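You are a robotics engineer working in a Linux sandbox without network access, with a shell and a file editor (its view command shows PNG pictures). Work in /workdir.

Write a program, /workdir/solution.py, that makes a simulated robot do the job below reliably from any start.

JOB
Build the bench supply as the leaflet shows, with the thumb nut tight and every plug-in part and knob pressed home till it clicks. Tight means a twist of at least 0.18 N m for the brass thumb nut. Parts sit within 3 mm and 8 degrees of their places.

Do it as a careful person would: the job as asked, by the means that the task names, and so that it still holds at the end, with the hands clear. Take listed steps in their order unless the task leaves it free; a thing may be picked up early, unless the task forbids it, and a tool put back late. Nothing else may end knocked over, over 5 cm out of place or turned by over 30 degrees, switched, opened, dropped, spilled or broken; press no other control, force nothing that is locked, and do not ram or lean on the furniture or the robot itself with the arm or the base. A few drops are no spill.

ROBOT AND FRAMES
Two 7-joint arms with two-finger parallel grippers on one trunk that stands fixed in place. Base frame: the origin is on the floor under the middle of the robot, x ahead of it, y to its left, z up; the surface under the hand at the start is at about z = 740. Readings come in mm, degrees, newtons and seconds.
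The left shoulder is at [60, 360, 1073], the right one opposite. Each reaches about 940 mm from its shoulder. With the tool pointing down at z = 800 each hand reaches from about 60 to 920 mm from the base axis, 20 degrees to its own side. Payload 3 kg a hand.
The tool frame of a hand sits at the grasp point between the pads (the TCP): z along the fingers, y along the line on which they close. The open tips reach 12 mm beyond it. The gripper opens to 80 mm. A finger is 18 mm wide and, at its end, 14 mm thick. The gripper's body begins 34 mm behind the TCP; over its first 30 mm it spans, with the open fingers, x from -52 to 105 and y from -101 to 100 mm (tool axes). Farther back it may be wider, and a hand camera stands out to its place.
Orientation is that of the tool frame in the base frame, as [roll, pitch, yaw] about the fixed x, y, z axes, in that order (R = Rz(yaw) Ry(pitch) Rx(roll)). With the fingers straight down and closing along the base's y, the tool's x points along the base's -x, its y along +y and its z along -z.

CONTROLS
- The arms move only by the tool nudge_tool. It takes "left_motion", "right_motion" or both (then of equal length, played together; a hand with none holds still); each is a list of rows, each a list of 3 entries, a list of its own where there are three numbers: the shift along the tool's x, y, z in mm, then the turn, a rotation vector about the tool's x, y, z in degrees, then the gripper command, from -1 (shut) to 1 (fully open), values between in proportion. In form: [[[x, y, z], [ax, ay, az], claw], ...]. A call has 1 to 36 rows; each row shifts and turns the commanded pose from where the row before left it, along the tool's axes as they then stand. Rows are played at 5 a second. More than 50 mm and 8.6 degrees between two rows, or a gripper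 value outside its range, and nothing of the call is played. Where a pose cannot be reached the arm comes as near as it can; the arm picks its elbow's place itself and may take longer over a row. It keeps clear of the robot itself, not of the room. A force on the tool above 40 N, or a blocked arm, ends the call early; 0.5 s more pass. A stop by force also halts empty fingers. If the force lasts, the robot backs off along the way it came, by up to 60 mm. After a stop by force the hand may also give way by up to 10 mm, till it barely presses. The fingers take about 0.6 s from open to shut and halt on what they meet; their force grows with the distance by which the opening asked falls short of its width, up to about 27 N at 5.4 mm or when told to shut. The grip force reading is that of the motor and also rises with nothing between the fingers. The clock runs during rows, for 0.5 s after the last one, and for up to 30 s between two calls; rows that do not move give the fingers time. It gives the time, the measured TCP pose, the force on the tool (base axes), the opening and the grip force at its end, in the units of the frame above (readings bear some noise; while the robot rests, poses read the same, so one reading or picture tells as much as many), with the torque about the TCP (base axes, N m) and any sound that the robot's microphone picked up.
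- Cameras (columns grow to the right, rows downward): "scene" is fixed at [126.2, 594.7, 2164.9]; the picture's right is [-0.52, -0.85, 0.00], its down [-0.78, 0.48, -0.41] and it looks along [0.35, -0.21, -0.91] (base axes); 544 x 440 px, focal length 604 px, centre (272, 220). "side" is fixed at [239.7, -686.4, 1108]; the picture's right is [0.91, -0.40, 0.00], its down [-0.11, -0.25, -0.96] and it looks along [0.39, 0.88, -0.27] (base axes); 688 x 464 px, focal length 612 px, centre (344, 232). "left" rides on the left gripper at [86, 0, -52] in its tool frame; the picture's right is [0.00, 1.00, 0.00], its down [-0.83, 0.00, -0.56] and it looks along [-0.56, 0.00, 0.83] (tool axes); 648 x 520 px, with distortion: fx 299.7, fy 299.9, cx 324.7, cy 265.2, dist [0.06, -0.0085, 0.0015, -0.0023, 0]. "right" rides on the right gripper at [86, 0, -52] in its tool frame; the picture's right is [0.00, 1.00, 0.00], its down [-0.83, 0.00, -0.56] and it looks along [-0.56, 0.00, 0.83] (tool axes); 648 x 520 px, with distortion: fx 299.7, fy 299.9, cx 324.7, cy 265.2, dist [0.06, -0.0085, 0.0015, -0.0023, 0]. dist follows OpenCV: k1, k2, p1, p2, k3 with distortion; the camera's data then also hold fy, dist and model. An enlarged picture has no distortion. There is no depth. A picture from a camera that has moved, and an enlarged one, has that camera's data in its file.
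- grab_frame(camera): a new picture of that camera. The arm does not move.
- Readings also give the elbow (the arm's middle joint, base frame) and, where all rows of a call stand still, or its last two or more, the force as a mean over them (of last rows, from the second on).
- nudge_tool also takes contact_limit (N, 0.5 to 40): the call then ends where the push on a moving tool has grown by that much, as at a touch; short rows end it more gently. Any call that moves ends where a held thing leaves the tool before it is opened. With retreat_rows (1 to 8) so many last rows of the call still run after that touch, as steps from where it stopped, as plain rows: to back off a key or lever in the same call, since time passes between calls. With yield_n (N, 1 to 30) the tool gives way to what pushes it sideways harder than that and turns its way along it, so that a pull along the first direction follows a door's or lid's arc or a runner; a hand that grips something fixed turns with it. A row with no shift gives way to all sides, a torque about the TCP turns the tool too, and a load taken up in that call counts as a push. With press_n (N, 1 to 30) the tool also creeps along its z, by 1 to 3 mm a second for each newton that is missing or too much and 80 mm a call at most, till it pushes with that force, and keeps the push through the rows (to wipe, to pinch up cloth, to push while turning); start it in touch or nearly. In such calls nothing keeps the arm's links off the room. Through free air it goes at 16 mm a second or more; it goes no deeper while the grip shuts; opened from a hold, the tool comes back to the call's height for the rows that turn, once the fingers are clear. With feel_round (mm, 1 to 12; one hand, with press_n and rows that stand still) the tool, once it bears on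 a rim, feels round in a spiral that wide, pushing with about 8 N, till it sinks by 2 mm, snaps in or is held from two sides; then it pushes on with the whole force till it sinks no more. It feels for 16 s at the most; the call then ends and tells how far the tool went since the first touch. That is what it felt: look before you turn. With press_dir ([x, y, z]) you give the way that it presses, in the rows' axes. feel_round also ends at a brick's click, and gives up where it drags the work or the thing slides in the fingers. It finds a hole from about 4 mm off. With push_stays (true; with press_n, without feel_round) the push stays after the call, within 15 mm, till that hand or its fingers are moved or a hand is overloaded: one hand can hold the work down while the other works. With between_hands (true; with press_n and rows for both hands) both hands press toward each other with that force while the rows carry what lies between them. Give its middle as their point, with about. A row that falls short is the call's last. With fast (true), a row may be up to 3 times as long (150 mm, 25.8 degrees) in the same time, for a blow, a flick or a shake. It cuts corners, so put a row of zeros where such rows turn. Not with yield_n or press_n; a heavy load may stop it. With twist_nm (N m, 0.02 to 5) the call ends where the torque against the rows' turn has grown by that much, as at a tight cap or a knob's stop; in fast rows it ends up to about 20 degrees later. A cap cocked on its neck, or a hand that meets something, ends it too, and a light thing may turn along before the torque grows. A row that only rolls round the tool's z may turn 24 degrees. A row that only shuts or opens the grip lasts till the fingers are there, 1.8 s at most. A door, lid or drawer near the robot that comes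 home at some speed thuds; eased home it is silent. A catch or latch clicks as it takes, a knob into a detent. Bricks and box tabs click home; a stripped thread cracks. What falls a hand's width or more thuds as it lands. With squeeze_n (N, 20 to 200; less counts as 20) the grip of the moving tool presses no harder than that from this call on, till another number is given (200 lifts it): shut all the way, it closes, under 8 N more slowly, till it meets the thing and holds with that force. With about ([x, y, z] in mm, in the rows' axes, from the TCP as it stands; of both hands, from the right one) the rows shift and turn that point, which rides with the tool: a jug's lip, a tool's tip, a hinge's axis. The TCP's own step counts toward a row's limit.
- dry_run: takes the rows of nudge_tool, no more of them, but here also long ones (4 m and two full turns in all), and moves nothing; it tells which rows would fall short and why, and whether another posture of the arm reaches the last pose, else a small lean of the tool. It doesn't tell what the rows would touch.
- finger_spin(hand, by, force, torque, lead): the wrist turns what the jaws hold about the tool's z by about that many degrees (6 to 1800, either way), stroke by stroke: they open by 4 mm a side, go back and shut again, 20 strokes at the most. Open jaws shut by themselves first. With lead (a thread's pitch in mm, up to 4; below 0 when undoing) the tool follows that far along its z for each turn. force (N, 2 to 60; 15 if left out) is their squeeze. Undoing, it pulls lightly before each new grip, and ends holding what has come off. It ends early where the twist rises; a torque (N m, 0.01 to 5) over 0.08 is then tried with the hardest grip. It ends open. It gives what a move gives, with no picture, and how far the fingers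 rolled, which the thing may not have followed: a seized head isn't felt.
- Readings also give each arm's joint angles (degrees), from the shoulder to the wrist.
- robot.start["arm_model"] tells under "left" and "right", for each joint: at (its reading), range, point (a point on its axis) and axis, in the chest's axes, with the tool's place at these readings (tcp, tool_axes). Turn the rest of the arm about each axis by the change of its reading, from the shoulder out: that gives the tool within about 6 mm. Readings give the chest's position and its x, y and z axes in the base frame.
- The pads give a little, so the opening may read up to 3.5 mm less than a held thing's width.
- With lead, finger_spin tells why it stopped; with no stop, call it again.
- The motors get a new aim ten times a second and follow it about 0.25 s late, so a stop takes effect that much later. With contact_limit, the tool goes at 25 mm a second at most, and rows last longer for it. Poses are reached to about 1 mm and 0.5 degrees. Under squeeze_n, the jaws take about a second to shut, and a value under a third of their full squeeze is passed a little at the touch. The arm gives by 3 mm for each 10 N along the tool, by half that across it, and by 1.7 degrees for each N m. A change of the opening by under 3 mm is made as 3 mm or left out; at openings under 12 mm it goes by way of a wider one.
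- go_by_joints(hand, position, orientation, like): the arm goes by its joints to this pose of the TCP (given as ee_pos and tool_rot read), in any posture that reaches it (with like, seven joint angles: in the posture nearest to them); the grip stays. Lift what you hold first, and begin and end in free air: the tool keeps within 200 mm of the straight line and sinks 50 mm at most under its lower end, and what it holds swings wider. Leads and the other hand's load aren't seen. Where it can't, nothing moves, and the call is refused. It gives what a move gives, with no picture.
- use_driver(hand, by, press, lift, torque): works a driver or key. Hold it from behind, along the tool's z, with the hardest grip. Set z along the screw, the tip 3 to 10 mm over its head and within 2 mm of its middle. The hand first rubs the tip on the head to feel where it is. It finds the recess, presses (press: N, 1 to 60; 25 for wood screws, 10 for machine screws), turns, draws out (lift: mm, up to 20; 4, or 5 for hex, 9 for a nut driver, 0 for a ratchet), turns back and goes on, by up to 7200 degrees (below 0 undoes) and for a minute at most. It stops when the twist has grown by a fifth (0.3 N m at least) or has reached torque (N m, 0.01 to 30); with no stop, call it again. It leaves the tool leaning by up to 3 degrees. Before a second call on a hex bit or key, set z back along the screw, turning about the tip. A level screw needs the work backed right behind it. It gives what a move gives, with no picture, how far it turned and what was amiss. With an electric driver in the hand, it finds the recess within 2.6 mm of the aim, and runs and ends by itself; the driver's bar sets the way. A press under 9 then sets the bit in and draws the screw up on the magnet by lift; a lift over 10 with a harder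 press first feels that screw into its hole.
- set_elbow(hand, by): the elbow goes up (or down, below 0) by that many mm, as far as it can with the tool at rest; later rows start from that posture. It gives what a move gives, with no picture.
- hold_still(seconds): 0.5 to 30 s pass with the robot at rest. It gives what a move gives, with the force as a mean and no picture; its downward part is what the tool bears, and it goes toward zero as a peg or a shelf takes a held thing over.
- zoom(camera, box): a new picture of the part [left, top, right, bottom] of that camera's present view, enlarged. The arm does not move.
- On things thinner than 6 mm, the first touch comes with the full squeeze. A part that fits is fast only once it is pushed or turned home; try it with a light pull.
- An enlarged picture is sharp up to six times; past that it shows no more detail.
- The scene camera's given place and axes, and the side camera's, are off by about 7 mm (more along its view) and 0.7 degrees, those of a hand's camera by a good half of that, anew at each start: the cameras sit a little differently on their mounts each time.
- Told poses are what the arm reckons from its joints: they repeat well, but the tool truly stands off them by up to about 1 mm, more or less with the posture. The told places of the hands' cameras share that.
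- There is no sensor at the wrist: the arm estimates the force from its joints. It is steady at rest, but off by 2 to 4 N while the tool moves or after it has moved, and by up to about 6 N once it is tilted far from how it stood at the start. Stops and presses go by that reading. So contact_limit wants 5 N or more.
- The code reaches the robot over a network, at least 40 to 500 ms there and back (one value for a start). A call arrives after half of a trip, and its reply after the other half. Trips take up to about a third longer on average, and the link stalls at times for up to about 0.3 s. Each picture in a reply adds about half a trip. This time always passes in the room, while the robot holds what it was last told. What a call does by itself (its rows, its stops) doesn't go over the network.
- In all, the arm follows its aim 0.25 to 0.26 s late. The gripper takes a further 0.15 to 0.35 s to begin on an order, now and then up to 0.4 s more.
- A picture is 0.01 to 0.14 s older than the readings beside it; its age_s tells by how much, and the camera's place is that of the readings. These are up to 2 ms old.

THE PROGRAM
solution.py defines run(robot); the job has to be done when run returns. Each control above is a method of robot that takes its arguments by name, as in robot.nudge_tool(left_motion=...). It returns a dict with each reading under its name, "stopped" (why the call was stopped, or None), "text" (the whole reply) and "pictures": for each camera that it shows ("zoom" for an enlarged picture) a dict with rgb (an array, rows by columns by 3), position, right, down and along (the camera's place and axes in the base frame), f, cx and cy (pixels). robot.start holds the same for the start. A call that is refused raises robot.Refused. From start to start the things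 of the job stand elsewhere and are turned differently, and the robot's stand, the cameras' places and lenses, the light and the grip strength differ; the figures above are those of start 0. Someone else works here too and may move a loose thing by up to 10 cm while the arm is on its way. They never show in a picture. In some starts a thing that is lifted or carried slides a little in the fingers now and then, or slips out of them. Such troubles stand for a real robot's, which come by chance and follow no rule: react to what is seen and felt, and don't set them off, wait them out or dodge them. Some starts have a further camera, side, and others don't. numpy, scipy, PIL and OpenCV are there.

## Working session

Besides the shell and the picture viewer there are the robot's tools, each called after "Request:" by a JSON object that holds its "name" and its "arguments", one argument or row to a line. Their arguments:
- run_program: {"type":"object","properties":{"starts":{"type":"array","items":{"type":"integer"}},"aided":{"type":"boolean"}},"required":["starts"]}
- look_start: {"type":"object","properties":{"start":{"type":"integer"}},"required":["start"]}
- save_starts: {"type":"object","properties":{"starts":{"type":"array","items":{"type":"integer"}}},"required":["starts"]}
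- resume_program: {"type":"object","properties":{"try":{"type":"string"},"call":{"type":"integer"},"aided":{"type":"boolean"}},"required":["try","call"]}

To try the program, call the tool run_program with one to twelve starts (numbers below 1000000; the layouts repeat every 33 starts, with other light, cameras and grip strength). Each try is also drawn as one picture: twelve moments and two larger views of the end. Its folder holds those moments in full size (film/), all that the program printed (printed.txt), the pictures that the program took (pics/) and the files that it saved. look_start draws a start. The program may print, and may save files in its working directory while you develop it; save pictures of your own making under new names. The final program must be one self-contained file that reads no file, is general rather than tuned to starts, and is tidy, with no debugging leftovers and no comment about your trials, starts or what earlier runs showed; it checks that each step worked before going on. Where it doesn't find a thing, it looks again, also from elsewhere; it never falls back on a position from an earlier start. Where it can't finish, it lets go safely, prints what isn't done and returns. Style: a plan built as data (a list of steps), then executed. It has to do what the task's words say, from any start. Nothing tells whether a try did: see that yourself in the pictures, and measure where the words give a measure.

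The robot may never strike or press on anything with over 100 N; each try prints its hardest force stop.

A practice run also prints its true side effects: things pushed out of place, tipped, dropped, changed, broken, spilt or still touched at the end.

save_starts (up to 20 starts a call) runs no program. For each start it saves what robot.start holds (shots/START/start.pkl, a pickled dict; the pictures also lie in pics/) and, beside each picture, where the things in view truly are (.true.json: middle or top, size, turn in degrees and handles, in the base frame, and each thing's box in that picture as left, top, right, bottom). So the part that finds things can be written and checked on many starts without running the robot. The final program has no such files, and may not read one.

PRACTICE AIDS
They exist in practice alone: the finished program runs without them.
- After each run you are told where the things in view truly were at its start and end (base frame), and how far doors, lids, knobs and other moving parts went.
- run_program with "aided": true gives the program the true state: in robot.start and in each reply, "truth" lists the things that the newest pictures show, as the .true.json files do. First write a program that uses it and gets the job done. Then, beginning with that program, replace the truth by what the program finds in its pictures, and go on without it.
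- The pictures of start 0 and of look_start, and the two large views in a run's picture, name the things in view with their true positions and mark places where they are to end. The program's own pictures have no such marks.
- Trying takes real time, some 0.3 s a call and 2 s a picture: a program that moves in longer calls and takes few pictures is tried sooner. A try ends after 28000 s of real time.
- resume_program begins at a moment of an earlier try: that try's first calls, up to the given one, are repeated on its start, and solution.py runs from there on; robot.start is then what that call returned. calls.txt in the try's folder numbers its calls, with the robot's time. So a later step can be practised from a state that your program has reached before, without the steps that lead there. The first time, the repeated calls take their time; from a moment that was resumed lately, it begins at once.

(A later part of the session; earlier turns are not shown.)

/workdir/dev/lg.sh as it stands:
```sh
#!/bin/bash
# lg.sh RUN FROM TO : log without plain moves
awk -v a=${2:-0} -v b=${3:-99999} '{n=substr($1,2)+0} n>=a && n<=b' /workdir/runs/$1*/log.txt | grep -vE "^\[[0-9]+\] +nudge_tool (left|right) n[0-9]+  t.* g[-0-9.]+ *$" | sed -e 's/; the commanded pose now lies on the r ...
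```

Request:
{"name": "run_program", "arguments": {
  "starts": [0,1,2,5],
  "aided": true
}}

```text
start 0: the program ran to its end; ended at 1703 s after 694 calls; force stops 0; side effects: none; picture: runs/012_start0/film.png
truly, at the start (base frame, mm): supply chassis middle [616.0, 244.0, 786.0], turned -90.0 degrees; ring transformer middle [762.0, 639.0, 766.0], turned -91.0 degrees; clamp disc middle [507.0, 661.0, 753.0], turned -36.0 degrees; brass thumb nut middle [673.0, 688.0, 747.0], turned -153.0 degrees; finned regulator middle [746.0, 296.0, 763.0], turned 84.0 degrees; finned regulator middle [442.0, -42.0, 751.0], turned -120.0 degrees; fan cassette middle [671.0, -48.0, 761.0], turned 102.0 degrees; square rectifier middle [839.0, 561.0, 748.0], turned 34.0 degrees; blue capacitor middle [577.0, 635.0, 763.0], turned 113.0 degrees; blue capacitor middle [435.0, 622.0, 751.0], turned -53.0 degrees; blue capacitor middle [614.0, 587.0, 763.0], turned 114.0 degrees; blue capacitor middle [655.0, 486.0, 763.0], turned -127.0 degrees; orange relay middle [819.0, -51.0, 750.0], turned -4.0 degrees; orange relay middle [793.0, -188.0, 750.0], turned 136.0 degrees; red blade fuse middle [487.0, 514.0, 755.0], turned -180.0 degrees; blue blade fuse middle [472.0, 187.0, 745.0], turned -68.0 degrees
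truly, at the end (base frame, mm): supply chassis middle [616.0, 245.0, 786.0], turned -90.0 degrees; ring transformer middle [676.0, 348.0, 782.0], turned -28.0 degrees; clamp disc middle [675.0, 347.0, 802.0], turned -116.0 degrees; brass thumb nut middle [676.0, 348.0, 815.0], turned -173.0 degrees; finned regulator middle [676.0, 200.0, 788.0], turned 90.0 degrees; finned regulator middle [676.0, 265.0, 788.0], turned 90.0 degrees; fan cassette middle [676.0, 133.0, 800.0], turned -90.0 degrees; square rectifier middle [609.0, 363.0, 776.0], turned 90.0 degrees; blue capacitor middle [614.0, 236.0, 786.0], turned -13.0 degrees; blue capacitor middle [614.0, 277.0, 786.0], turned 98.0 degrees; blue capacitor middle [614.0, 196.0, 787.0], turned -64.0 degrees; blue capacitor middle [614.0, 316.0, 786.0], turned -65.0 degrees; orange relay middle [610.0, 119.0, 785.0], turned -90.0 degrees; orange relay middle [610.0, 158.0, 785.0], turned -90.0 degrees; red blade fuse middle [552.0, 366.0, 786.0], turned -90.0 degrees; blue blade fuse middle [472.0, 187.0, 745.0], turned -68.0 degrees
[653] blue fuse: there is no way to take it
[656] blue fuse: there is no way to take it
[659] blue fuse: there is no way to take it
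[662] blue fuse: there is no way to take it
[665] blue fuse: there is no way to take it
[668] blue fuse: there is no way to take it
[671] blue fuse: there is no way to take it
[674] blue fuse: there is no way to take it
[677] blue fuse: there is no way to take it
[680] blue fuse: there is no way to take it
[683] blue fuse: there is no way to take it
[686] blue fuse: there is no way to take it
[689] blue fuse: there is no way to take it
[692] blue fuse: there is no way to take it
[694] Traceback (most recent call last):
  File "solution.py", line 2089, in run
    try: _run(Proxy(robot,start))
         ~~~~^^^^^^^^^^^^^^^^^^^^
  File "solution.py", line 1952, in run
    job.carry_out(step)
    ~~~~~~~~~~~~~^^^^^^
  File "solution.py", line 2066, in carry_out
    try: return _co(self,step)
                ~~~^^^^^^^^^^^
  File "solution.py", line 1804, in carry_out
    raise Missing('too many tries')
<run_path>.Missing: too many tries

[694] real 1653s, 176 pictures

start 1: the program ran to its end; ended at 271 s after 133 calls; force stops 0; side effects: none; picture: runs/012_start1/film.png
truly, at the start (base frame, mm): supply chassis middle [666.0, 244.0, 786.0], turned -90.0 degrees; ring transformer middle [767.0, 679.0, 754.0], turned -46.0 degrees; clamp disc middle [368.0, 389.0, 746.0], turned -174.0 degrees; brass thumb nut middle [585.0, 500.0, 759.0], turned -134.0 degrees; finned regulator middle [506.0, 220.0, 751.0], turned -11.0 degrees; finned regulator middle [714.0, 42.0, 763.0], turned -118.0 degrees; fan cassette middle [639.0, 2.0, 761.0], turned -178.0 degrees; square rectifier middle [836.0, 521.0, 760.0], turned 39.0 degrees; blue capacitor middle [552.0, 494.0, 763.0], turned 35.0 degrees; blue capacitor middle [517.0, 571.0, 751.0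], turned -176.0 degrees; blue capacitor middle [729.0, 460.0, 763.0], turned 33.0 degrees; blue capacitor middle [498.0, 418.0, 751.0], turned -23.0 degrees; orange relay middle [583.0, -86.0, 762.0], turned -177.0 degrees; orange relay middle [522.0, 115.0, 750.0], turned 4.0 degrees; red blade fuse middle [668.0, 585.0, 757.0], turned 57.0 degrees; blue blade fuse middle [511.0, 278.0, 745.0], turned -133.0 degrees
truly, at the end (base frame, mm): supply chassis middle [666.0, 244.0, 786.0], turned -90.0 degrees; ring transformer middle [727.0, 347.0, 782.0], turned -106.0 degrees; clamp disc middle [725.0, 347.0, 802.0], turned 124.0 degrees; brass thumb nut middle [585.0, 500.0, 759.0], turned -134.0 degrees; finned regulator middle [506.0, 220.0, 751.0], turned -11.0 degrees; finned regulator middle [714.0, 42.0, 763.0], turned -119.0 degrees; fan cassette middle [639.0, 2.0, 761.0], turned 177.0 degrees; square rectifier middle [836.0, 521.0, 760.0], turned 39.0 degrees; blue capacitor middle [554.0, 495.0, 763.0], turned 36.0 degrees; blue capacitor middle [517.0, 571.0, 751.0], turned -176.0 degrees; blue capacitor middle [730.0, 461.0, 763.0], turned 31.0 degrees; blue capacitor middle [498.0, 418.0, 751.0], turned -23.0 degrees; orange relay middle [583.0, -86.0, 762.0], turned -179.0 degrees; orange relay middle [522.0, 115.0, 750.0], turned 4.0 degrees; red blade fuse middle [668.0, 585.0, 757.0], turned 57.0 degrees; blue blade fuse middle [511.0, 278.0, 745.0], turned -133.0 degrees
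[90] thumb nut: there is no way to take it
[93] thumb nut: there is no way to take it
[96] thumb nut: there is no way to take it
[99] thumb nut: there is no way to take it
[102] thumb nut: there is no way to take it
[105] thumb nut: there is no way to take it
[109] thumb nut: there is no way to take it
[112] thumb nut: there is no way to take it
[115] thumb nut: there is no way to take it
[118] thumb nut: there is no way to take it
[122] thumb nut: there is no way to take it
[125] thumb nut: there is no way to take it
[128] thumb nut: there is no way to take it
[131] thumb nut: there is no way to take it
[133] Traceback (most recent call last):
  File "solution.py", line 2089, in run
    try: _run(Proxy(robot,start))
         ~~~~^^^^^^^^^^^^^^^^^^^^
  File "solution.py", line 1952, in run
    job.carry_out(step)
    ~~~~~~~~~~~~~^^^^^^
  File "solution.py", line 2066, in carry_out
    try: return _co(self,step)
                ~~~^^^^^^^^^^^
  File "solution.py", line 1804, in carry_out
    raise Missing('too many tries')
<run_path>.Missing: too many tries

[133] real 247s, 47 pictures

start 2: the program ran to its end; ended at 1038 s after 368 calls; force stops 0; side effects: none; picture: runs/012_start2/film.png
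truly, at the start (base frame, mm): supply chassis middle [616.0, 244.0, 786.0], turned -90.0 degrees; ring transformer middle [714.0, 551.0, 766.0], turned -107.0 degrees; clamp disc middle [831.0, 527.0, 746.0], turned 130.0 degrees; brass thumb nut middle [689.0, 475.0, 759.0], turned 54.0 degrees; finned regulator middle [454.0, 3.0, 751.0], turned 85.0 degrees; finned regulator middle [584.0, -144.0, 763.0], turned 155.0 degrees; fan cassette middle [681.0, -61.0, 761.0], turned 130.0 degrees; square rectifier middle [469.0, 393.0, 748.0], turned 123.0 degrees; blue capacitor middle [739.0, 677.0, 751.0], turned -107.0 degrees; blue capacitor middle [544.0, 496.0, 763.0], turned 89.0 degrees; blue capacitor middle [442.0, 336.0, 751.0], turned 70.0 degrees; blue capacitor middle [819.0, 649.0, 751.0], turned -13.0 degrees; orange relay middle [470.0, 149.0, 756.0], turned -162.0 degrees; orange relay middle [456.0, -44.0, 750.0], turned -107.0 degrees; red blade fuse middle [581.0, 475.0, 757.0], turned 121.0 degrees; blue blade fuse middle [575.0, 661.0, 745.0], turned 4.0 degrees
truly, at the end (base frame, mm): supply chassis middle [616.0, 244.0, 786.0], turned -90.0 degrees; ring transformer middle [677.0, 347.0, 782.0], turned 54.0 degrees; clamp disc middle [676.0, 347.0, 802.0], turned -158.0 degrees; brass thumb nut middle [676.0, 347.0, 815.0], turned 89.0 degrees; finned regulator middle [676.0, 199.0, 788.0], turned 90.0 degrees; finned regulator middle [676.0, 264.0, 788.0], turned 90.0 degrees; fan cassette middle [676.0, 132.0, 800.0], turned -90.0 degrees; square rectifier middle [369.0, 56.0, 748.0], turned 90.0 degrees; blue capacitor middle [739.0, 677.0, 751.0], turned -107.0 degrees; blue capacitor middle [544.0, 496.0, 763.0], turned 89.0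 degrees; blue capacitor middle [442.0, 336.0, 751.0], turned 70.0 degrees; blue capacitor middle [819.0, 649.0, 751.0], turned -13.0 degrees; orange relay middle [464.0, 148.0, 750.0], turned 16.0 degrees; orange relay middle [456.0, -44.0, 750.0], turned -107.0 degrees; red blade fuse middle [581.0, 475.0, 757.0], turned 121.0 degrees; blue blade fuse middle [575.0, 661.0, 745.0], turned 4.0 degrees
[285] rectifier: it does not enter
[327] rectifier: it does not enter
[368] Traceback (most recent call last):
  File "solution.py", line 2089, in run
    try: _run(Proxy(robot,start))
         ~~~~^^^^^^^^^^^^^^^^^^^^
  File "solution.py", line 1952, in run
    job.carry_out(step)
    ~~~~~~~~~~~~~^^^^^^
  File "solution.py", line 2066, in carry_out
    try: return _co(self,step)
                ~~~^^^^^^^^^^^
  File "solution.py", line 1804, in carry_out
    raise Missing('too many tries')
<run_path>.Missing: too many tries

[368] real 1090s, 85 pictures

start 5: the program ran to its end; ended at 1140 s after 393 calls; force stops 0; side effects: none; picture: runs/012_start5/film.png
truly, at the start (base frame, mm): supply chassis middle [608.0, 299.0, 786.0], turned -179.0 degrees; ring transformer middle [763.0, 638.0, 766.0], turned -14.0 degrees; clamp disc middle [610.0, 672.0, 746.0], turned 76.0 degrees; brass thumb nut middle [670.0, 459.0, 759.0], turned 36.0 degrees; finned regulator middle [778.0, -146.0, 763.0], turned 8.0 degrees; finned regulator middle [729.0, 71.0, 763.0], turned 52.0 degrees; fan cassette middle [580.0, -103.0, 761.0], turned 98.0 degrees; square rectifier middle [494.0, 522.0, 760.0], turned 97.0 degrees; blue capacitor middle [787.0, 558.0, 763.0], turned 95.0 degrees; blue capacitor middle [606.0, 432.0, 763.0], turned -178.0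 degrees; blue capacitor middle [443.0, 347.0, 751.0], turned 92.0 degrees; blue capacitor middle [463.0, 575.0, 751.0], turned 111.0 degrees; orange relay middle [774.0, -5.0, 762.0], turned 50.0 degrees; orange relay middle [760.0, -86.0, 762.0], turned 1.0 degrees; red blade fuse middle [841.0, 471.0, 745.0], turned -62.0 degrees; blue blade fuse middle [757.0, 710.0, 745.0], turned 61.0 degrees
truly, at the end (base frame, mm): supply chassis middle [608.0, 299.0, 786.0], turned -179.0 degrees; ring transformer middle [712.0, 240.0, 782.0], turned 44.0 degrees; clamp disc middle [711.0, 241.0, 802.0], turned 138.0 degrees; brass thumb nut middle [712.0, 240.0, 815.0], turned 19.0 degrees; finned regulator middle [564.0, 238.0, 788.0], turned 1.0 degrees; finned regulator middle [629.0, 239.0, 788.0], turned 1.0 degrees; fan cassette middle [497.0, 238.0, 800.0], turned -179.0 degrees; square rectifier middle [371.0, 100.0, 748.0], turned -90.0 degrees; blue capacitor middle [788.0, 558.0, 763.0], turned 94.0 degrees; blue capacitor middle [606.0, 432.0, 763.0], turned -178.0 degrees; blue capacitor middle [443.0, 347.0, 751.0], turned 92.0 degrees; blue capacitor middle [463.0, 575.0, 751.0], turned 111.0 degrees; orange relay middle [774.0, -5.0, 762.0], turned 85.0 degrees; orange relay middle [760.0, -86.0, 762.0], turned -38.0 degrees; red blade fuse middle [841.0, 471.0, 745.0], turned -62.0 degrees; blue blade fuse middle [757.0, 710.0, 745.0], turned 61.0 degrees
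[215] regulator: it has moved in the fingers
[393] Traceback (most recent call last):
  File "solution.py", line 2089, in run
    try: _run(Proxy(robot,start))
         ~~~~^^^^^^^^^^^^^^^^^^^^
  File "solution.py", line 1952, in run
    job.carry_out(step)
    ~~~~~~~~~~~~~^^^^^^
  File "solution.py", line 2066, in carry_out
    try: return _co(self,step)
                ~~~^^^^^^^^^^^
  File "solution.py", line 1804, in carry_out
    raise Missing('too many tries')
<run_path>.Missing: too many tries

[393] real 1230s, 100 pictures
```

```bash
cd /workdir; W=260 dev/lg.sh 012_start0 235 655 | grep -vE "settled|\] held|== (hand|pick)|n[67] \{'contact_limit': 8" | sed -e "s/'press_dir': \[[^]]*\]//" | cut -c1-200 | head -150
```

```text
[244] == fit regulator real 740s
[246] board [615.7 244.6 768.5] yaw -89.8 0.88
[249] left n4 {'contact_limit': 7} t671 p[675.7 199.9 809.5] r[ 179.9 0.3 -179.5] F[ 1.5 2.2 -0.8] o39.2 g26.3 stopped in row 4 (left hand): CONTACT 
[250] left n10 {'press_n': 22, } t673 p[676.2 199.7 808.5] r[ 179.9 0.3 -179.6] F[-7.5 4.6 20.1] o39.2 g26.7 heard: snap
[253] home regulator 0.98 [-0. -0.2 0. 0.2 0. 0. ] err[-0.1 -0.3 0.3] tilt 0.1/0
[275] find 1/1 1s: rectifier 0.79 [839. 561. 748.] t4
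[275] plan pick left top w28 lean29 c13.6 at [837.7 564.5 759.2] g[-0. 4.2 11.1] 0.8s
[275] plan pick left top w28 lean29 c13.6 at [837.7 564.5 759.2] g[-0. 4.2 11.1] 0.3s
[278] part rectifier 0.73/0.95 at [838.7 561.6 748.2] moved [ 1. 90.8] err[-0.3 0.6 0.2] tilt 2.7/0
[278] plan pick left top w28 lean15 c5.0 at [837. 563.7 762.1] g[ 0. -2.4 13.9] 0.7s
[280] part rectifier 0.49/0.96 at [839.2 561.2 748.6] moved [ 1. 90.2] err[0.2 0.2 0.6] tilt 0.9/0
[280] part rectifier 0.64/0.90 at [838.9 561.8 749.2] moved [0.9 1.4] err[-0.1 0.8 1.2] tilt 1.1/0
[280] plan pick left top w28 lean15 c4.7 at [837.4 563.8 762.7] g[ 0. -2.4 13.9] 0.2s
[286] == fit rectifier real 798s
[288] board [615.6 244.4 768.5] yaw -89.9 0.90
[290] left n3 {'contact_limit': 7} t756 p[608.6 362.5 793.9] r[-179.7 14.4 -179.4] F[ 0.3 2. -0.2] o27.4 g27.5 stopped in row 3 (left hand): CONTACT 
[291] left n5 {'press_n': 12, , 'feel_round': 3} t765 p[607.8 362.4 791.5] r[179.2 15.4 180. ] F[0.8 0.3 3.6] o27.4 g26.6 stopped in row 5 (left hand): it sank and bears again, or is held from two sid
[292] left n10 {'press_n': 22, } t767 p[608. 362.3 790.3] r[ 179.3 15.7 -179.9] F[-3.3 1.6 20.9] o27.4 g27.4 heard: snap
[295] home rectifier 0.88 [ 0.2 -0.1 0.3 0. -0.5 -0. ] err[ 0.5 -0.6 0.3] tilt 0.1/0
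[295] plan pick left other w36 lean1 c9.1 at [654.9 485.8 769.4] g[ 0. 6.6 -0. ] 1.8s
[297] part capacitor 0.62/0.79 at [654.9 485.4 764.3] moved [ 1.5 38.5] err[-0.1 -0.6 1.3] tilt 91.7/90
[297] plan pick left side w22 lean0 c9.1 at [665.1 477.8 768. ] g[ -0. 4.3 -13. ] 1.1s
[301] part capacitor 0.43/0.97 at [655. 485.9 764.3] moved [0.7 6.6] err[-0. -0.1 1.3] tilt 90.8/90
[301] part capacitor 0.56/0.87 at [655. 485.7 764. ] moved [ 0.4 79.5] err[ 0. -0.3 1. ] tilt 90.8/90
[301] plan pick left side w22 lean0 c8.7 at [665.2 477.7 768.2] g[ -0. 4.3 -13. ] 1.0s
[307] == put_down capacitor real 849s
[307] put_down left side w22 lean1 c2.3 at [371.6 55.1 756.7] g[ 1.4 4.5 -13.4] 9.7s
[309] left n8 {'contact_limit': 6} t816 p[371.4 55.3 756.6] r[179.9 -0.6 -0.2] F[ 2. 1.2 -0.1] o20.9 g27.1 
[311] plan pick left side w22 lean2 c9.2 at [424.8 614.3 755.3] g[ -0. 4.3 -13. ] 0.6s
[314] part capacitor 0.60/0.85 at [434.6 622.7 751.3] moved [1. 2.5] err[-0.4 0.7 0.3] tilt 90.6/90
[314] plan pick left side w22 lean0 c9.1 at [424.3 614.9 755.6] g[ -0. 4.3 -13. ] 0.6s
[317] part capacitor 0.52/0.84 at [433. 621.1 753.7] moved [ 3.3 33.5] err[-2. -0.9 2.7] tilt 93.7/90
[317] part capacitor 0.58/0.78 at [434.6 622.3 752.1] moved [ 2.5 86.2] err[-0.4 0.3 1.1] tilt 92.0/90
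[317] plan pick left side w22 lean0 c8.7 at [442.7 628.4 756. ] g[-0. 4.3 10. ] 0.5s
[319] part capacitor 0.52/0.86 at [433.7 621.7 753. ] moved [1.7 5. ] err[-1.3 -0.3 2. ] tilt 93.5/90
[319] part capacitor 0.58/0.81 at [433.7 621.7 753. ] moved [0. 2.8] err[-1.3 -0.3 2. ] tilt 93.2/90
[319] plan pick left side w22 lean0 c8.6 at [442.1 628. 756.4] g[-0. 4.3 10. ] 0.6s
[325] == put_down capacitor real 890s
[325] put_down left side w22 lean0 c3.1 at [396.5 204.7 756.9] g[-4.8 0.5 11.5] 9.1s
[327] left n7 {'contact_limit': 6} t866 p[396.1 205.4 756.9] r[ 179.8 0.1 -179.7] F[ 0.4 0.3 -0.2] o20.9 g26.9 stopped in row 7 (left hand): CONTACT 
[329] plan pick left side w22 lean2 c9.1 at [589.1 640.1 768.4] g[ -0. 4.3 -13. ] 1.2s
[331] part capacitor 0.56/0.89 at [577.3 634.7 763.3] moved [0.5 2.3] err[ 0.3 -0.3 0.3] tilt 90.8/90
[331] plan pick left other w36 lean0 c9.1 at [577.3 634.8 770.1] g[ 0. 6.6 -0. ] 1.1s
[334] part capacitor 0.54/0.88 at [577.3 634.3 764.4] moved [ 1. 107.9] err[ 0.3 -0.7 1.4] tilt 90.3/90
[334] part capacitor 0.57/0.83 at [577.2 634.8 763.7] moved [ 0.8 21.1] err[ 0.2 -0.2 0.7] tilt 90.7/90
[334] plan pick left other w36 lean0 c8.8 at [577.1 634.8 770.2] g[ 0. 6.6 -0. ] 0.9s
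[340] == put_down capacitor real 929s
[340] put_down left other w36 lean0 c2.7 at [384.6 -95.8 759.4] g[-0.1 7.4 0.1] 9.8s
[343] left n8 {'contact_limit': 6} t918 p[384.4 -95.5 759. ] r[-179.3 -0.2 59.1] F[1. 2.2 0.7] o35.3 g27.6 
[345] plan pick left other w36 lean1 c9.1 at [614.4 587.2 769.5] g[ 0. 6.6 -0. ] 0.3s
[347] part capacitor 0.58/0.84 at [614. 587.2 765. ] moved [ 2.2 128. ] err[-0. 0.2 2. ] tilt 88.3/90
[347] plan pick left side w22 lean0 c9.1 at [602.7 582. 768.1] g[ -0. 4.3 -13. ] 0.4s
[350] part capacitor 0.52/0.80 at [614.1 586.8 763.6] moved [0.7 5.1] err[ 0.1 -0.2 0.6] tilt 85.6/90
[350] part capacitor 0.55/0.77 at [614.6 587.1 763.9] moved [0.7 7.2] err[0.6 0.1 0.9] tilt 92.1/90
[350] plan pick left side w22 lean0 c8.8 at [602.9 582. 767.9] g[ -0. 4.3 -13. ] 0.3s
[357] == put_down capacitor real 973s
[357] put_down left side w22 lean1 c2.2 at [537.8 9.9 769.2] g[ 1.8 4.4 -12.2] 5.6s
[359] left n8 {'contact_limit': 6} t955 p[538. 10. 768.8] r[179.7 -1. 179.7] F[1.3 0.3 0.4] o20.9 g26.6 
[361] plan pick right side w22 lean0 c1.9 at [371.7 55.2 756.2] g[ -0. 4.3 -13. ] 1.9s
[364] part capacitor 0.65/0.93 at [384.6 58.1 753.1] moved [ 3.1 20.4] err[-0.4 -0.9 2.1] tilt 87.7/90
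[364] plan pick right side w22 lean0 c2.3 at [372. 58.6 755.6] g[ -0. 4.3 -13. ] 0.4s
[367] part capacitor 0.64/0.96 at [384. 58.7 752.1] moved [ 1.3 129. ] err[-1. -0.3 1.1] tilt 88.7/90
[367] part capacitor 0.66/0.90 at [384.9 58.6 751.8] moved [0.9 4.6] err[-0.1 -0.4 0.8] tilt 91.8/90
[367] plan pick right side w22 lean0 c2.0 at [372. 58.6 755.7] g[ -0. 4.3 -13. ] 0.1s
[385] == fit capacitor real 1029s
[387] board [615.8 244.4 768.1] yaw -89.9 0.88
[389] left n4 {'contact_limit': 7} t1025 p[614.6 315.4 805.5] r[179.3 1.4 135.5] F[ 0.1 2.1 -2.8] o20.9 g27.0 stopped in row 4 (left hand): CONTACT 
[390] left n10 {'press_n': 22, } t1028 p[614.5 315.4 800.8] r[179.4 1.6 135.6] F[-7.3 2.6 20.4] o20.9 g27.1 heard: snap
[393] home capacitor 0.96 [-0. -0.3 0.4 0.2 -0.4 -0. ] err[-0.4 -0.6 0.1] tilt 0.1/0
[393] plan pick right side w22 lean0 c1.9 at [371.6 205.6 756.3] g[ -0. 4.3 -13. ] 2.3s
[396] part capacitor 0.54/0.86 at [386.1 206.6 751.3] moved [ 1.9 92.5] err[0.1 0.6 0.3] tilt 90.9/90
[396] plan pick right side w22 lean0 c2.4 at [373.1 206.6 755.6] g[ -0. 4.3 -13. ] 0.5s
[399] part capacitor 0.64/0.94 at [385.2 206.3 752.1] moved [1.2 1.5] err[-0.8 0.3 1.1] tilt 88.6/90
[399] part capacitor 0.62/0.86 at [386. 206.3 751.7] moved [ 0.8 26.1] err[-0. 0.3 0.7] tilt 89.9/90
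[399] plan pick right side w22 lean0 c2.0 at [373. 206.3 755.9] g[ -0. 4.3 -13. ] 0.0s
[417] == fit capacitor real 1086s
[419] board [615.7 244.6 768.3] yaw -89.9 0.96
[425] left n3 {'contact_limit': 7} t1102 p[614.6 277.3 807.1] r[-179.7 0.1 -136. ] F[1.4 2. 0. ] o21.2 g27.2 stopped in row 3 (left hand): CONTACT 
[426] left n5 {'press_n': 12, , 'feel_round': 3} t1113 p[613.1 277.7 803.2] r[-177.9 -0.3 -137.7] F[ 1.3 -0.2 -0.8] o20.9 g26.9 stopped in row 5 (left hand): it sank and bears again, or is held from t
[427] left n10 {'press_n': 22, } t1116 p[614.1 277.6 800.6] r[-177.9 -0.3 -137.8] F[-3.9 -0.2 21.1] o21.2 g27.4 heard: snap
[430] home capacitor 0.93 [ 0.1 -0.4 0.8 -0.3 -0.9 0.1] err[-0.4 -0.4 0.4] tilt 0.0/1
[430] plan pick right side w22 lean0 c2.3 at [373.5 -88.1 756. ] g[ -0. 4.3 -13. ] 6.7s
[433] part capacitor 0.60/0.87 at [382.3 -98.4 752.2] moved [4.6 3.8] err[ 0.3 -0.4 1.2] tilt 89.6/90
[433] plan pick right side w22 lean0 c2.4 at [371.4 -91.7 755.7] g[ -0. 4.3 -13. ] 0.0s
[436] part capacitor 0.59/0.97 at [381.3 -97.7 752.4] moved [1.8 2.3] err[-0.7 0.3 1.4] tilt 88.9/90
[436] part capacitor 0.63/0.87 at [382.5 -98.3 751.4] moved [ 1.7 16.2] err[ 0.5 -0.3 0.4] tilt 88.6/90
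[436] plan pick right side w22 lean0 c2.1 at [371.3 -91.8 755.8] g[ -0. 4.3 -13. ] 0.0s
[454] == fit capacitor real 1181s
[456] board [615.9 244.6 768.2] yaw -89.9 0.88
[458] left n3 {'contact_limit': 7} t1188 p[614.6 236.2 806.9] r[-179.5 2.3 139.4] F[ 1.8 1.1 -1.2] o21.2 g27.4 stopped in row 3 (left hand): CONTACT 
[459] left n5 {'press_n': 12, , 'feel_round': 3} t1201 p[613.5 236.6 804.9] r[-179.7 2.7 139.7] F[2.6 0.5 1.1] o21.2 g27.1 stopped in row 5 (left hand): it sank and bears again, or is held from two si
[460] left n10 {'press_n': 22, } t1204 p[614.5 236.1 800.9] r[-179.8 3. 139.6] F[-2.1 0.7 16.5] o21.2 g26.8 heard: snap
[463] home capacitor 0.72 [-0.1 0.1 1.4 3.2 1.2 0.2] err[-0.1 0.6 0.2] tilt 0.1/2
[463] plan pick right side w22 lean0 c1.9 at [537.2 10.2 768.4] g[ -0. 4.3 -13. ] 2.3s
[466] part capacitor 0.53/0.87 at [550.7 10.3 763.2] moved [1. 1.5] err[-0.3 0.3 0.2] tilt 90.7/90
[466] plan pick right side w22 lean0 c2.2 at [537.6 10. 767.9] g[ -0. 4.3 -13. ] 0.3s
[469] part capacitor 0.54/0.95 at [549.6 10.1 764. ] moved [ 1.1 63.8] err[-1.4 0.1 1. ] tilt 88.8/90
[469] part capacitor 0.59/0.88 at [550.6 10.1 763.4] moved [1.2 1.2] err[-0.4 0.1 0.4] tilt 88.8/90
[469] plan pick right side w22 lean0 c2.0 at [537.6 10.1 767.8] g[ -0. 4.3 -13. ] 0.0s
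[489] == fit capacitor real 1273s
[491] board [615.9 244.8 768. ] yaw -89.8 0.91
[498] left n4 {'contact_limit': 7} t1280 p[614.2 196.5 805.6] r[179.8 -0.6 134.6] F[ 1.4 2. -0.3] o21.2 g27.2 stopped in row 4 (left hand): CONTACT 
[499] left n5 {'press_n': 12, , 'feel_round': 3} t1287 p[613.4 195.8 803.8] r[178.7 -0.8 133.1] F[1.1 2.4 0.1] o20.9 g26.8 stopped in row 5 (left hand): it sank and bears again, or is held from two si
[500] left n10 {'press_n': 22, } t1290 p[614.8 194.7 800.6] r[178.5 -0.5 133.1] F[-0.5 2.5 22.2] o20.9 g27.0 heard: snap
[503] home capacitor 0.57 [ 0.2 0.4 0.1 -2.7 -1.2 -0.1] err[ 0.1 0.8 -1. ] tilt 0.0/4
[503] plan pick right side w26 lean2 c2.9 at [ 785.8 -181. 756.2] g[ -5.3 0. -10. ] 3.2s
[506] part relay 0.73/0.99 at [ 793.4 -188.5 750.1] moved [1.2 2.8] err[ 0.4 -0.5 0.1] tilt 90.6/90
[506] plan pick right side w26 lean0 c3.0 at [ 786.2 -181.6 755.5] g[ -5.3 0. -10. ] 0.3s
[509] part relay 0.70/1.00 at [ 793. -188.9 750.2] moved [0.6 0.3] err[-0. -0.9 0.2] tilt 89.8/90
[509] part relay 0.76/0.95 at [ 793. -188.6 750.6] moved [0.5 1.4] err[ 0. -0.6 0.6] tilt 90.8/90
[509] plan pick right side w26 lean0 c2.6 at [ 785.8 -181.8 755.8] g[ -5.3 0. -10. ] 0.2s
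[528] == fit relay real 1363s
[530] board [615.8 244.6 768.3] yaw -89.9 0.91
[533] left n4 {'contact_limit': 7} t1363 p[609.8 158.6 808.9] r[179.4 2.1 89.8] F[-0.6 2. 1.1] o25.2 g27.0 stopped in row 4 (left hand): CONTACT 
[534] left n10 {'press_n': 22, } t1365 p[609.8 158.2 803.8] r[179.5 1.9 89.8] F[-5.6 5.8 22.7] o25.2 g27.2 heard: snap
[537] home relay 0.98 [ 0.8 -0.3 0.9 -0.4 0.2 -0.3] err[-0. -0.4 0.3] tilt 0.0/2
[537] plan pick right side w26 lean30 c10.6 at [805.7 -49.4 760.4] g[-9.5 0. 13.1] 1.6s
[540] part relay 0.25/0.95 at [819.4 -51.2 750.5] moved [1.2 2.6] err[ 0.4 -0.2 0.5] tilt 87.8/90
[540] plan pick right side w26 lean30 c10.6 at [806.6 -50.4 759.6] g[-9.5 0. 13.1] 1.1s
[543] part relay 0.75/0.99 at [819.5 -50.8 748.2] moved [2. 2.6] err[ 0.5 0.2 -1.8] tilt 92.3/90
[543] part relay 0.55/0.90 at [819.8 -51. 749.8] moved [1.7 0.6] err[ 0.8 -0. -0.2] tilt 91.7/90
[543] plan pick right side w26 lean30 c10.3 at [806.4 -50.5 759.8] g[-9.5 0. 13.1] 1.0s
[549] == put_down relay real 1404s
[549] put_down right side w26 lean30 c5.1 at [397.6 54.9 761.6] g[-10.6 -0.1 12.6] 11.9s
[552] right n8 {'contact_limit': 6} t1424 p[397.4 54.9 761.8] r[-179.5 -29.8 179.5] F[-0.6 -0.9 -0.3] o25.6 g26.8 
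[554] plan pick right side w26 lean0 c4.7 at [371.8 55. 756.4] g[ -5.3 0. -13. ] 7.7s
[556] part relay 0.69/0.98 at [384.7 55.4 750.9] moved [0.5 1.5] err[-0.3 0.4 0.9] tilt 90.7/90
[556] plan pick right side w26 lean0 c4.8 at [371.9 55.5 755.6] g[ -5.3 0. -13. ] 0.3s
[559] part relay 0.43/0.99 at [385. 55.4 750.2] moved [0.2 0.2] err[-0. 0.4 0.2] tilt 90.1/90
[559] part relay 0.60/0.98 at [384.8 55.5 750.3] moved [0.3 0.5] err[-0.2 0.5 0.3] tilt 90.2/90
[559] plan pick right side w26 lean0 c4.5 at [371.8 55.3 755.7] g[ -5.3 0. -13. ] 0.1s
[576] == put_down relay real 1477s
[576] put_down left top w26 lean6 c2.7 at [395.3 54.9 775.3] g[10.3 -0.1 17.3] 4.8s
[578] left n8 {'contact_limit': 6} t1494 p[395.2 54.8 775.1] r[-179.6 -5.9 -0.3] F[0.7 0.4 1. ] o25.6 g27.0 
[580] plan pick left top w26 lean30 c2.5 at [383. 54.9 769.6] g[ 1.9 0. 11.8] 1.4s
[582] part relay 0.64/0.95 at [385.8 55.4 757.9] moved [1. 1.6] err[-0.2 0.4 0.9] tilt 0.8/0
[582] plan pick left top w26 lean30 c2.5 at [383.8 55.2 769. ] g[ 1.9 0. 11.8] 0.1s
[585] part relay 0.64/0.99 at [385.5 56.4 758.2] moved [ 1.6 179.6] err[-0.5 1.4 1.2] tilt 4.7/0
[585] part relay 0.67/0.97 at [385.7 55.1 757.2] moved [ 1.6 179.2] err[-0.3 0.1 0.2] tilt 0.6/0
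[585] plan pick left top w26 lean30 c2.2 at [383.6 55.2 769. ] g[ 1.9 0. 11.8] 0.1s
[591] == fit relay real 1505s
[593] board [615.7 244.2 768.2] yaw -89.9 0.87
[595] left n4 {'contact_limit': 7} t1525 p[610.2 116.6 801.8] r[179.7 -31.8 90.4] F[ 1.4 0.2 -1.4] o25.9 g27.1 stopped in row 4 (left hand): CONTACT 
[596] left n10 {'press_n': 22, } t1528 p[610.2 116.4 797.1] r[179.7 -32. 90.4] F[-4.3 4.8 20. ] o25.9 g27.0 heard: snap
[599] home relay 0.96 [-0.2 -0.4 1.5 0.6 -1.2 0.2] err[-0.1 0.2 0.1] tilt 0.1/2
[599] plan pick left side w30 lean18 c11.7 at [482.2 514.2 763.2] g[-9.4 0. 0.6] 1.0s
[601] part red fuse 0.70/0.93 at [484.9 514.3 756.2] moved [2.5 5.2] err[-0.1 0.3 2.2] tilt 119.1/115
[601] plan pick left side w30 lean13 c11.1 at [484.5 512.8 762.8] g[-5.8 0. -3.5] 0.7s
[605] part red fuse 0.53/0.99 at [485.7 513.7 755.6] moved [1.1 5.4] err[ 0.7 -0.3 1.6] tilt 114.7/115
[605] part red fuse 0.65/0.88 at [485.5 514. 755.4] moved [0.4 0.2] err[0.5 0. 1.4] tilt 114.6/115
```

```bash
cd /workdir; W=220 dev/lg.sh 012_start2 250 330 | grep -v settled; echo; W=200 dev/lg.sh 012_start5 285 393 | grep -E "plan|put_down"; W=200 dev/lg.sh 012_start1 85 93
```

```text
[252] left n6 {'contact_limit': 8} t703 p[465.4 390.9 760.8] r[179.8 -29.8 33.3] F[ 0.1 0.4 -0.6] o34.1 g0.1 
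[255] held rectifier 0.53/0.99 moved [-0.2 -0.3 0.3 -0.1 -0. -0.2] err[ 0.6 0.6 -0.2] tilt 0.2/0 0.1s
[255] held rectifier 0.53/0.99 moved [-0.4 -0.4 0.4 -0.3 -0.2 -0.3] err[ 0.4 0.5 -0.1] tilt 0.5/0 0.1s
[255] == put_down rectifier real 779s
[255] put_down left top w28 lean30 c2.8 at [373.9 54.8 760.8] g[ 3.9 -0.2 11.9] 3.6s
[257] left n7 {'contact_limit': 6} t718 p[374. 55. 761.3] r[-179.9 -29.8 179.5] F[0.7 0. 0.9] o27.3 g32.2 
[259] == pick rectifier real 793s
[259] plan pick left top w28 lean0 c2.6 at [370.1 55.2 762.7] g[-0. 0. 13.2] 1.0s
[261] part rectifier 0.66/0.99 at [370.4 54.4 748.2] moved [ 1.5 89.6] err[0.4 0.4 0.2] tilt 3.0/0
[261] plan pick left top w28 lean0 c2.6 at [370.5 54. 761.2] g[-0. 0. 13.2] 0.2s
[264] part rectifier 0.55/0.97 at [370.3 54.6 749.2] moved [ 1.5 89.6] err[0.3 0.6 1.2] tilt 2.6/0
[264] part rectifier 0.63/0.87 at [370.1 54.6 748.7] moved [0.6 3.6] err[0.1 0.6 0.7] tilt 1.3/0
[264] plan pick left top w28 lean0 c2.3 at [370.1 54.5 761.9] g[-0. 0. 13.2] 0.1s
[270] left n7 {'contact_limit': 8} t742 p[369.8 55. 761.7] r[-179.9 0.2 -0.5] F[0.3 0.7 0.9] o34.1 g0.1 
[273] held rectifier 0.51/0.98 moved [ 0.2 -0.3 -0.5 -0. 1.6 -0.3] err[ 0.3 0.6 -1.1] tilt 1.4/0 0.1s
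[273] held rectifier 0.49/0.98 moved [ 0.2 -0.3 -0.5 -0.4 1.6 -0.5] err[ 0.3 0.5 -1.1] tilt 1.4/0 0.1s
[273] == fit rectifier real 808s
[276] held rectifier 0.13/0.88 moved [ 0.5 -0. 1.9 0.1 -0. -0.1] err[ 1. 0.2 -1.3] tilt 0.1/1 0.1s
[276] held rectifier 0.53/1.00 moved [-4.5 -0.2 1.4 -0.4 40.1 -3.3] err[-3.9 -0. -1.8] tilt 40.1/1 0.1s
[276] board [616.3 244.3 768. ] yaw -89.9 0.88
[283] left n3 {'contact_limit': 7} t766 p[597.1 362. 790.6] r[-179.8 41.9 176.9] F[-0.2 1.4 4.8] o27.5 g32.3 stopped in row 2 (left hand): CONTACT 
[284] left n5 {'press_n': 12, 'press_dir': [0.67, 0.0, 0.74], 'feel_round': 3} t776 p[596.2 362.1 790.7] r[179.9 42.7 178.3] F[0.6 2.2 2.4] o27.3 g32.2 stopped in row 5 (left hand): it sank and bears again, or is held fr
[285] rectifier: it does not enter
[285] == recover rectifier real 855s
[288] == put_down rectifier real 858s
[288] put_down left top w29 lean48 c5.3 at [377.7 55.7 767.3] g[12.3 -0.7 7.7] 18.8s
[290] left n7 {'contact_limit': 6} t808 p[378.8 56. 767.2] r[-174.9 -47.9 176.1] F[1.9 0.8 0.2] o27.3 g32.4 
[292] == pick rectifier real 895s
[292] plan pick right side w28 lean0 c4.7 at [360. 55.1 764.2] g[ -0. 9.3 -11.1] 10.2s
[295] part rectifier 0.56/0.99 at [362.9 56. 747.8] moved [ 10.8 175.9] err[-0.1 0. -0.2] tilt 1.7/0
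[295] plan pick left top w28 lean0 c2.3 at [362.7 55.9 761.4] g[-0. 0. 13.2] 0.3s
[299] part rectifier 0.47/0.95 at [363.2 55.7 748.3] moved [ 0.5 179.8] err[ 0.2 -0.3 0.3] tilt 1.0/0
[299] part rectifier 0.58/0.95 at [362.7 55.6 748.7] moved [ 0.7 179.9] err[-0.3 -0.4 0.7] tilt 0.4/0
[299] plan pick left top w28 lean0 c2.3 at [362.7 55.7 761.8] g[-0. 0. 13.2] 0.1s
[302] left n6 {'contact_limit': 8} t853 p[362.6 55.6 761.5] r[-179.9 0.1 176.2] F[ 0.4 0. -0.1] o34.1 g0.1 
[305] held rectifier 0.39/1.00 moved [ 0.2 -0.1 -0.5 0.1 0.8 0.1] err[ 0.5 0.3 -0.7] tilt 0.7/0 0.1s
[305] held rectifier 0.54/1.00 moved [-3.7 0.6 -2.2 0.7 44.7 -6.5] err[-3.4 1. -2.4] tilt 44.6/0 0.1s
[305] == put_down rectifier real 927s
[305] put_down left top w28 lean1 c2.5 at [370. 55. 761.3] g[-0. 0. 12.4] 3.3s
[307] left n7 {'contact_limit': 6} t864 p[370.6 55. 761.8] r[-179.9 0.7 -179.7] F[ 1.1 1.9 -0.7] o27.1 g32.1 stopped in row 7 (left hand): CONTACT 
[309] == pick rectifier real 936s
[309] plan pick left top w28 lean0 c2.3 at [370.6 55. 762.6] g[-0. 0. 13.2] 1.1s
[311] part rectifier 0.67/0.95 at [370.8 55. 748.5] moved [ 0.9 90.2] err[-0.2 -0. 0.5] tilt 2.3/0
[311] plan pick left top w28 lean0 c2.6 at [371.1 55.3 761.2] g[-0. 0. 13.2] 0.2s
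[314] part rectifier 0.47/0.95 at [371.2 54.9 748.3] moved [ 0.6 89.8] err[ 0.2 -0.1 0.3] tilt 1.3/0
[314] part rectifier 0.61/0.92 at [370.8 54.8 748.8] moved [0.6 0.9] err[-0.2 -0.2 0.8] tilt 1.6/0
[314] plan pick left top w28 lean0 c2.3 at [371. 55. 761.7] g[-0. 0. 13.2] 0.1s
[317] left n6 {'contact_limit': 8} t882 p[370.6 54.6 762.4] r[-179.7 0. 179.9] F[ 0.5 -0.9 0.8] o34.1 g0.1 
[320] held rectifier 0.41/0.99 moved [ 0.9 -0.3 -0.8 -0.4 0.4 -0. ] err[ 0.5 0.4 -1.4] tilt 0.4/0 0.1s
[320] held rectifier 0.75/0.97 moved [-11.9 0.6 0.9 -1.5 32.3 -4.3] err[-12.3 1.3 0.3] tilt 32.3/0 0.1s
[320] == fit rectifier real 948s
[322] held rectifier 0.14/0.98 moved [ 0.2 -0.1 -0.2 -0.1 -0.1 -0. ] err[ 0.8 0.9 -1.4] tilt 0.3/0 0.1s
[322] held rectifier 0.63/1.00 moved [-3.5 0.1 -0.4 0.2 45. -0.2] err[-3. 1.1 -1.7] tilt 45.3/0 0.1s
[322] board [616.1 244.6 768.2] yaw -89.9 0.87
[325] left n4 {'contact_limit': 7} t897 p[598.8 362.8 793.3] r[-180. 45.9 180. ] F[0.3 2.9 3.1] o26.8 g31.7 stopped in row 2 (left hand): CONTACT 
[326] left n5 {'press_n': 12, 'press_dir': [0.72, 0.0, 0.7], 'feel_round': 3} t903 p[600.4 361.8 793.2] r[ 179.2 46.2 -179.8] F[ 1.4 3.9 -0.4] o26.8 g31.9 stopped in row 5 (left hand): it sank and bears again, or is held
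[327] rectifier: it does not enter
[327] == recover rectifier real 977s
[330] == put_down rectifier real 980s
[330] put_down left top w28 lean44 c5.0 at [376.7 54.8 766.3] g[11.3 0.2 6.7] 17.2s

[286] plan pick left top w28 lean2 c2.3 at [493.6 522.2 774. ] g[-0. 0. 13.2] 0.3s
[292] == put_down rectifier real 934s
[292] put_down left side w29 lean41 c5.4 at [376.4 99.3 763.8] g[9.3 0.7 6.4] 20.5s
[296] plan pick right side w28 lean0 c4.8 at [359.6 100.6 765.7] g[ -0. 9.3 -11.1] 11.0s
[299] plan pick left top w28 lean0 c2.7 at [364.5 100.9 760.9] g[-0. 0. 13.2] 0.5s
[303] plan pick left top w28 lean0 c2.7 at [364.5 100.8 761.3] g[-0. 0. 13.2] 0.1s
[309] == put_down rectifier real 1005s
[309] put_down left top w28 lean1 c3.1 at [370. 99.6 760.6] g[-0. -0.4 12. ] 4.2s
[313] plan pick left top w28 lean0 c2.6 at [369.4 100. 762.2] g[-0. 0. 13.2] 0.9s
[315] plan pick left top w28 lean0 c2.9 at [370. 99.5 760.8] g[-0. 0. 13.2] 0.3s
[318] plan pick left top w28 lean0 c2.6 at [370. 99.5 760.9] g[-0. 0. 13.2] 0.1s
[325] == put_down rectifier real 1029s
[325] put_down left side w29 lean41 c5.4 at [375.7 99.7 765.3] g[-10.7 -0.3 5.7] 19.4s
[329] plan pick right side w28 lean0 c4.8 at [358.9 99.6 763.6] g[ -0. 9.3 -11.1] 11.1s
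[332] plan pick left top w28 lean0 c2.7 at [361.8 100.4 760.9] g[-0. 0. 13.2] 0.4s
[336] plan pick left top w28 lean0 c2.7 at [361.7 100.1 761.5] g[-0. 0. 13.2] 0.2s
[342] == put_down rectifier real 1094s
[342] put_down left side w29 lean37 c5.3 at [374.7 101.3 768.2] g[ 1.3 13.6 4.7] 25.0s
[346] plan pick right side w28 lean0 c4.8 at [359.2 100.1 763.5] g[ -0. 9.3 -11.1] 10.7s
[349] plan pick left top w28 lean0 c2.7 at [356.8 98.8 760.9] g[-0. 0. 13.2] 0.4s
[353] plan pick left top w28 lean0 c2.7 at [356.8 98.7 761.1] g[-0. 0. 13.2] 0.1s
[359] == put_down rectifier real 1167s
[359] put_down left top w28 lean1 c3.2 at [370.6 99.9 760.6] g[ 0.6 -0.1 12. ] 4.5s
[363] plan pick left top w28 lean0 c2.5 at [369.7 99.4 762.5] g[-0. 0. 13.2] 1.0s
[365] plan pick left top w28 lean0 c2.8 at [370.1 99.7 761. ] g[-0. 0. 13.2] 0.1s
[368] plan pick left top w28 lean0 c2.5 at [370. 99.3 761.6] g[-0. 0. 13.2] 0.1s
[374] == put_down rectifier real 1192s
[374] put_down left top w28 lean1 c3.1 at [370.1 99.6 760.7] g[ 0.1 -0.4 12.2] 4.1s
[378] plan pick left top w28 lean0 c2.6 at [369.9 99. 762.8] g[-0. 0. 13.2] 1.1s
[380] plan pick left top w28 lean0 c2.9 at [370.5 98.1 760.8] g[-0. 0. 13.2] 0.2s
[383] plan pick left top w28 lean0 c2.6 at [370.2 98.3 761.3] g[-0. 0. 13.2] 0.1s
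[389] == put_down rectifier real 1217s
[389] put_down left top w28 lean1 c3.2 at [370.2 100.2 760.5] g[ 0.2 0.2 12. ] 4.5s
[85] left n7 {'contact_limit': 7} t202 p[727.5 347.1 814.6] r[-179.9 -14.7 178.4] F[ 0. -1.7 0.7] o20.5 g28.2 
[88] home clamp disc 0.83 [-0.5 0. 0.9 0.3 -0.4 0.5] err[ 0.7 0.1 -0.2] tilt 0.1/0
[88] == pick thumb nut real 195s
[88] plan pick NONE 1.5s
[90] part thumb nut 0.65/0.67 at [584.3 501.5 757.3] moved [2.3 4.4] err[-0.7 1.5 -1.7] tilt 4.8/0
[90] settled [584.3 501.5 757.3] err[-0.7 1.5 -1.7] tilt 4.8/0
[90] plan pick NONE 0.9s
[90] thumb nut: there is no way to take it
[90] == recover thumb nut real 202s
[92] == pick thumb nut real 203s
[92] plan pick NONE 0.9s
[93] part thumb nut 0.64/0.67 at [584.5 501.6 756.8] moved [0.6 0.8] err[-0.5 1.6 -2.2] tilt 4.5/0
[93] settled [584.5 501.6 756.8] err[-0.5 1.6 -2.2] tilt 4.5/0
[93] plan pick NONE 0.8s
[93] thumb nut: there is no way to take it
[93] == recover thumb nut real 206s
```

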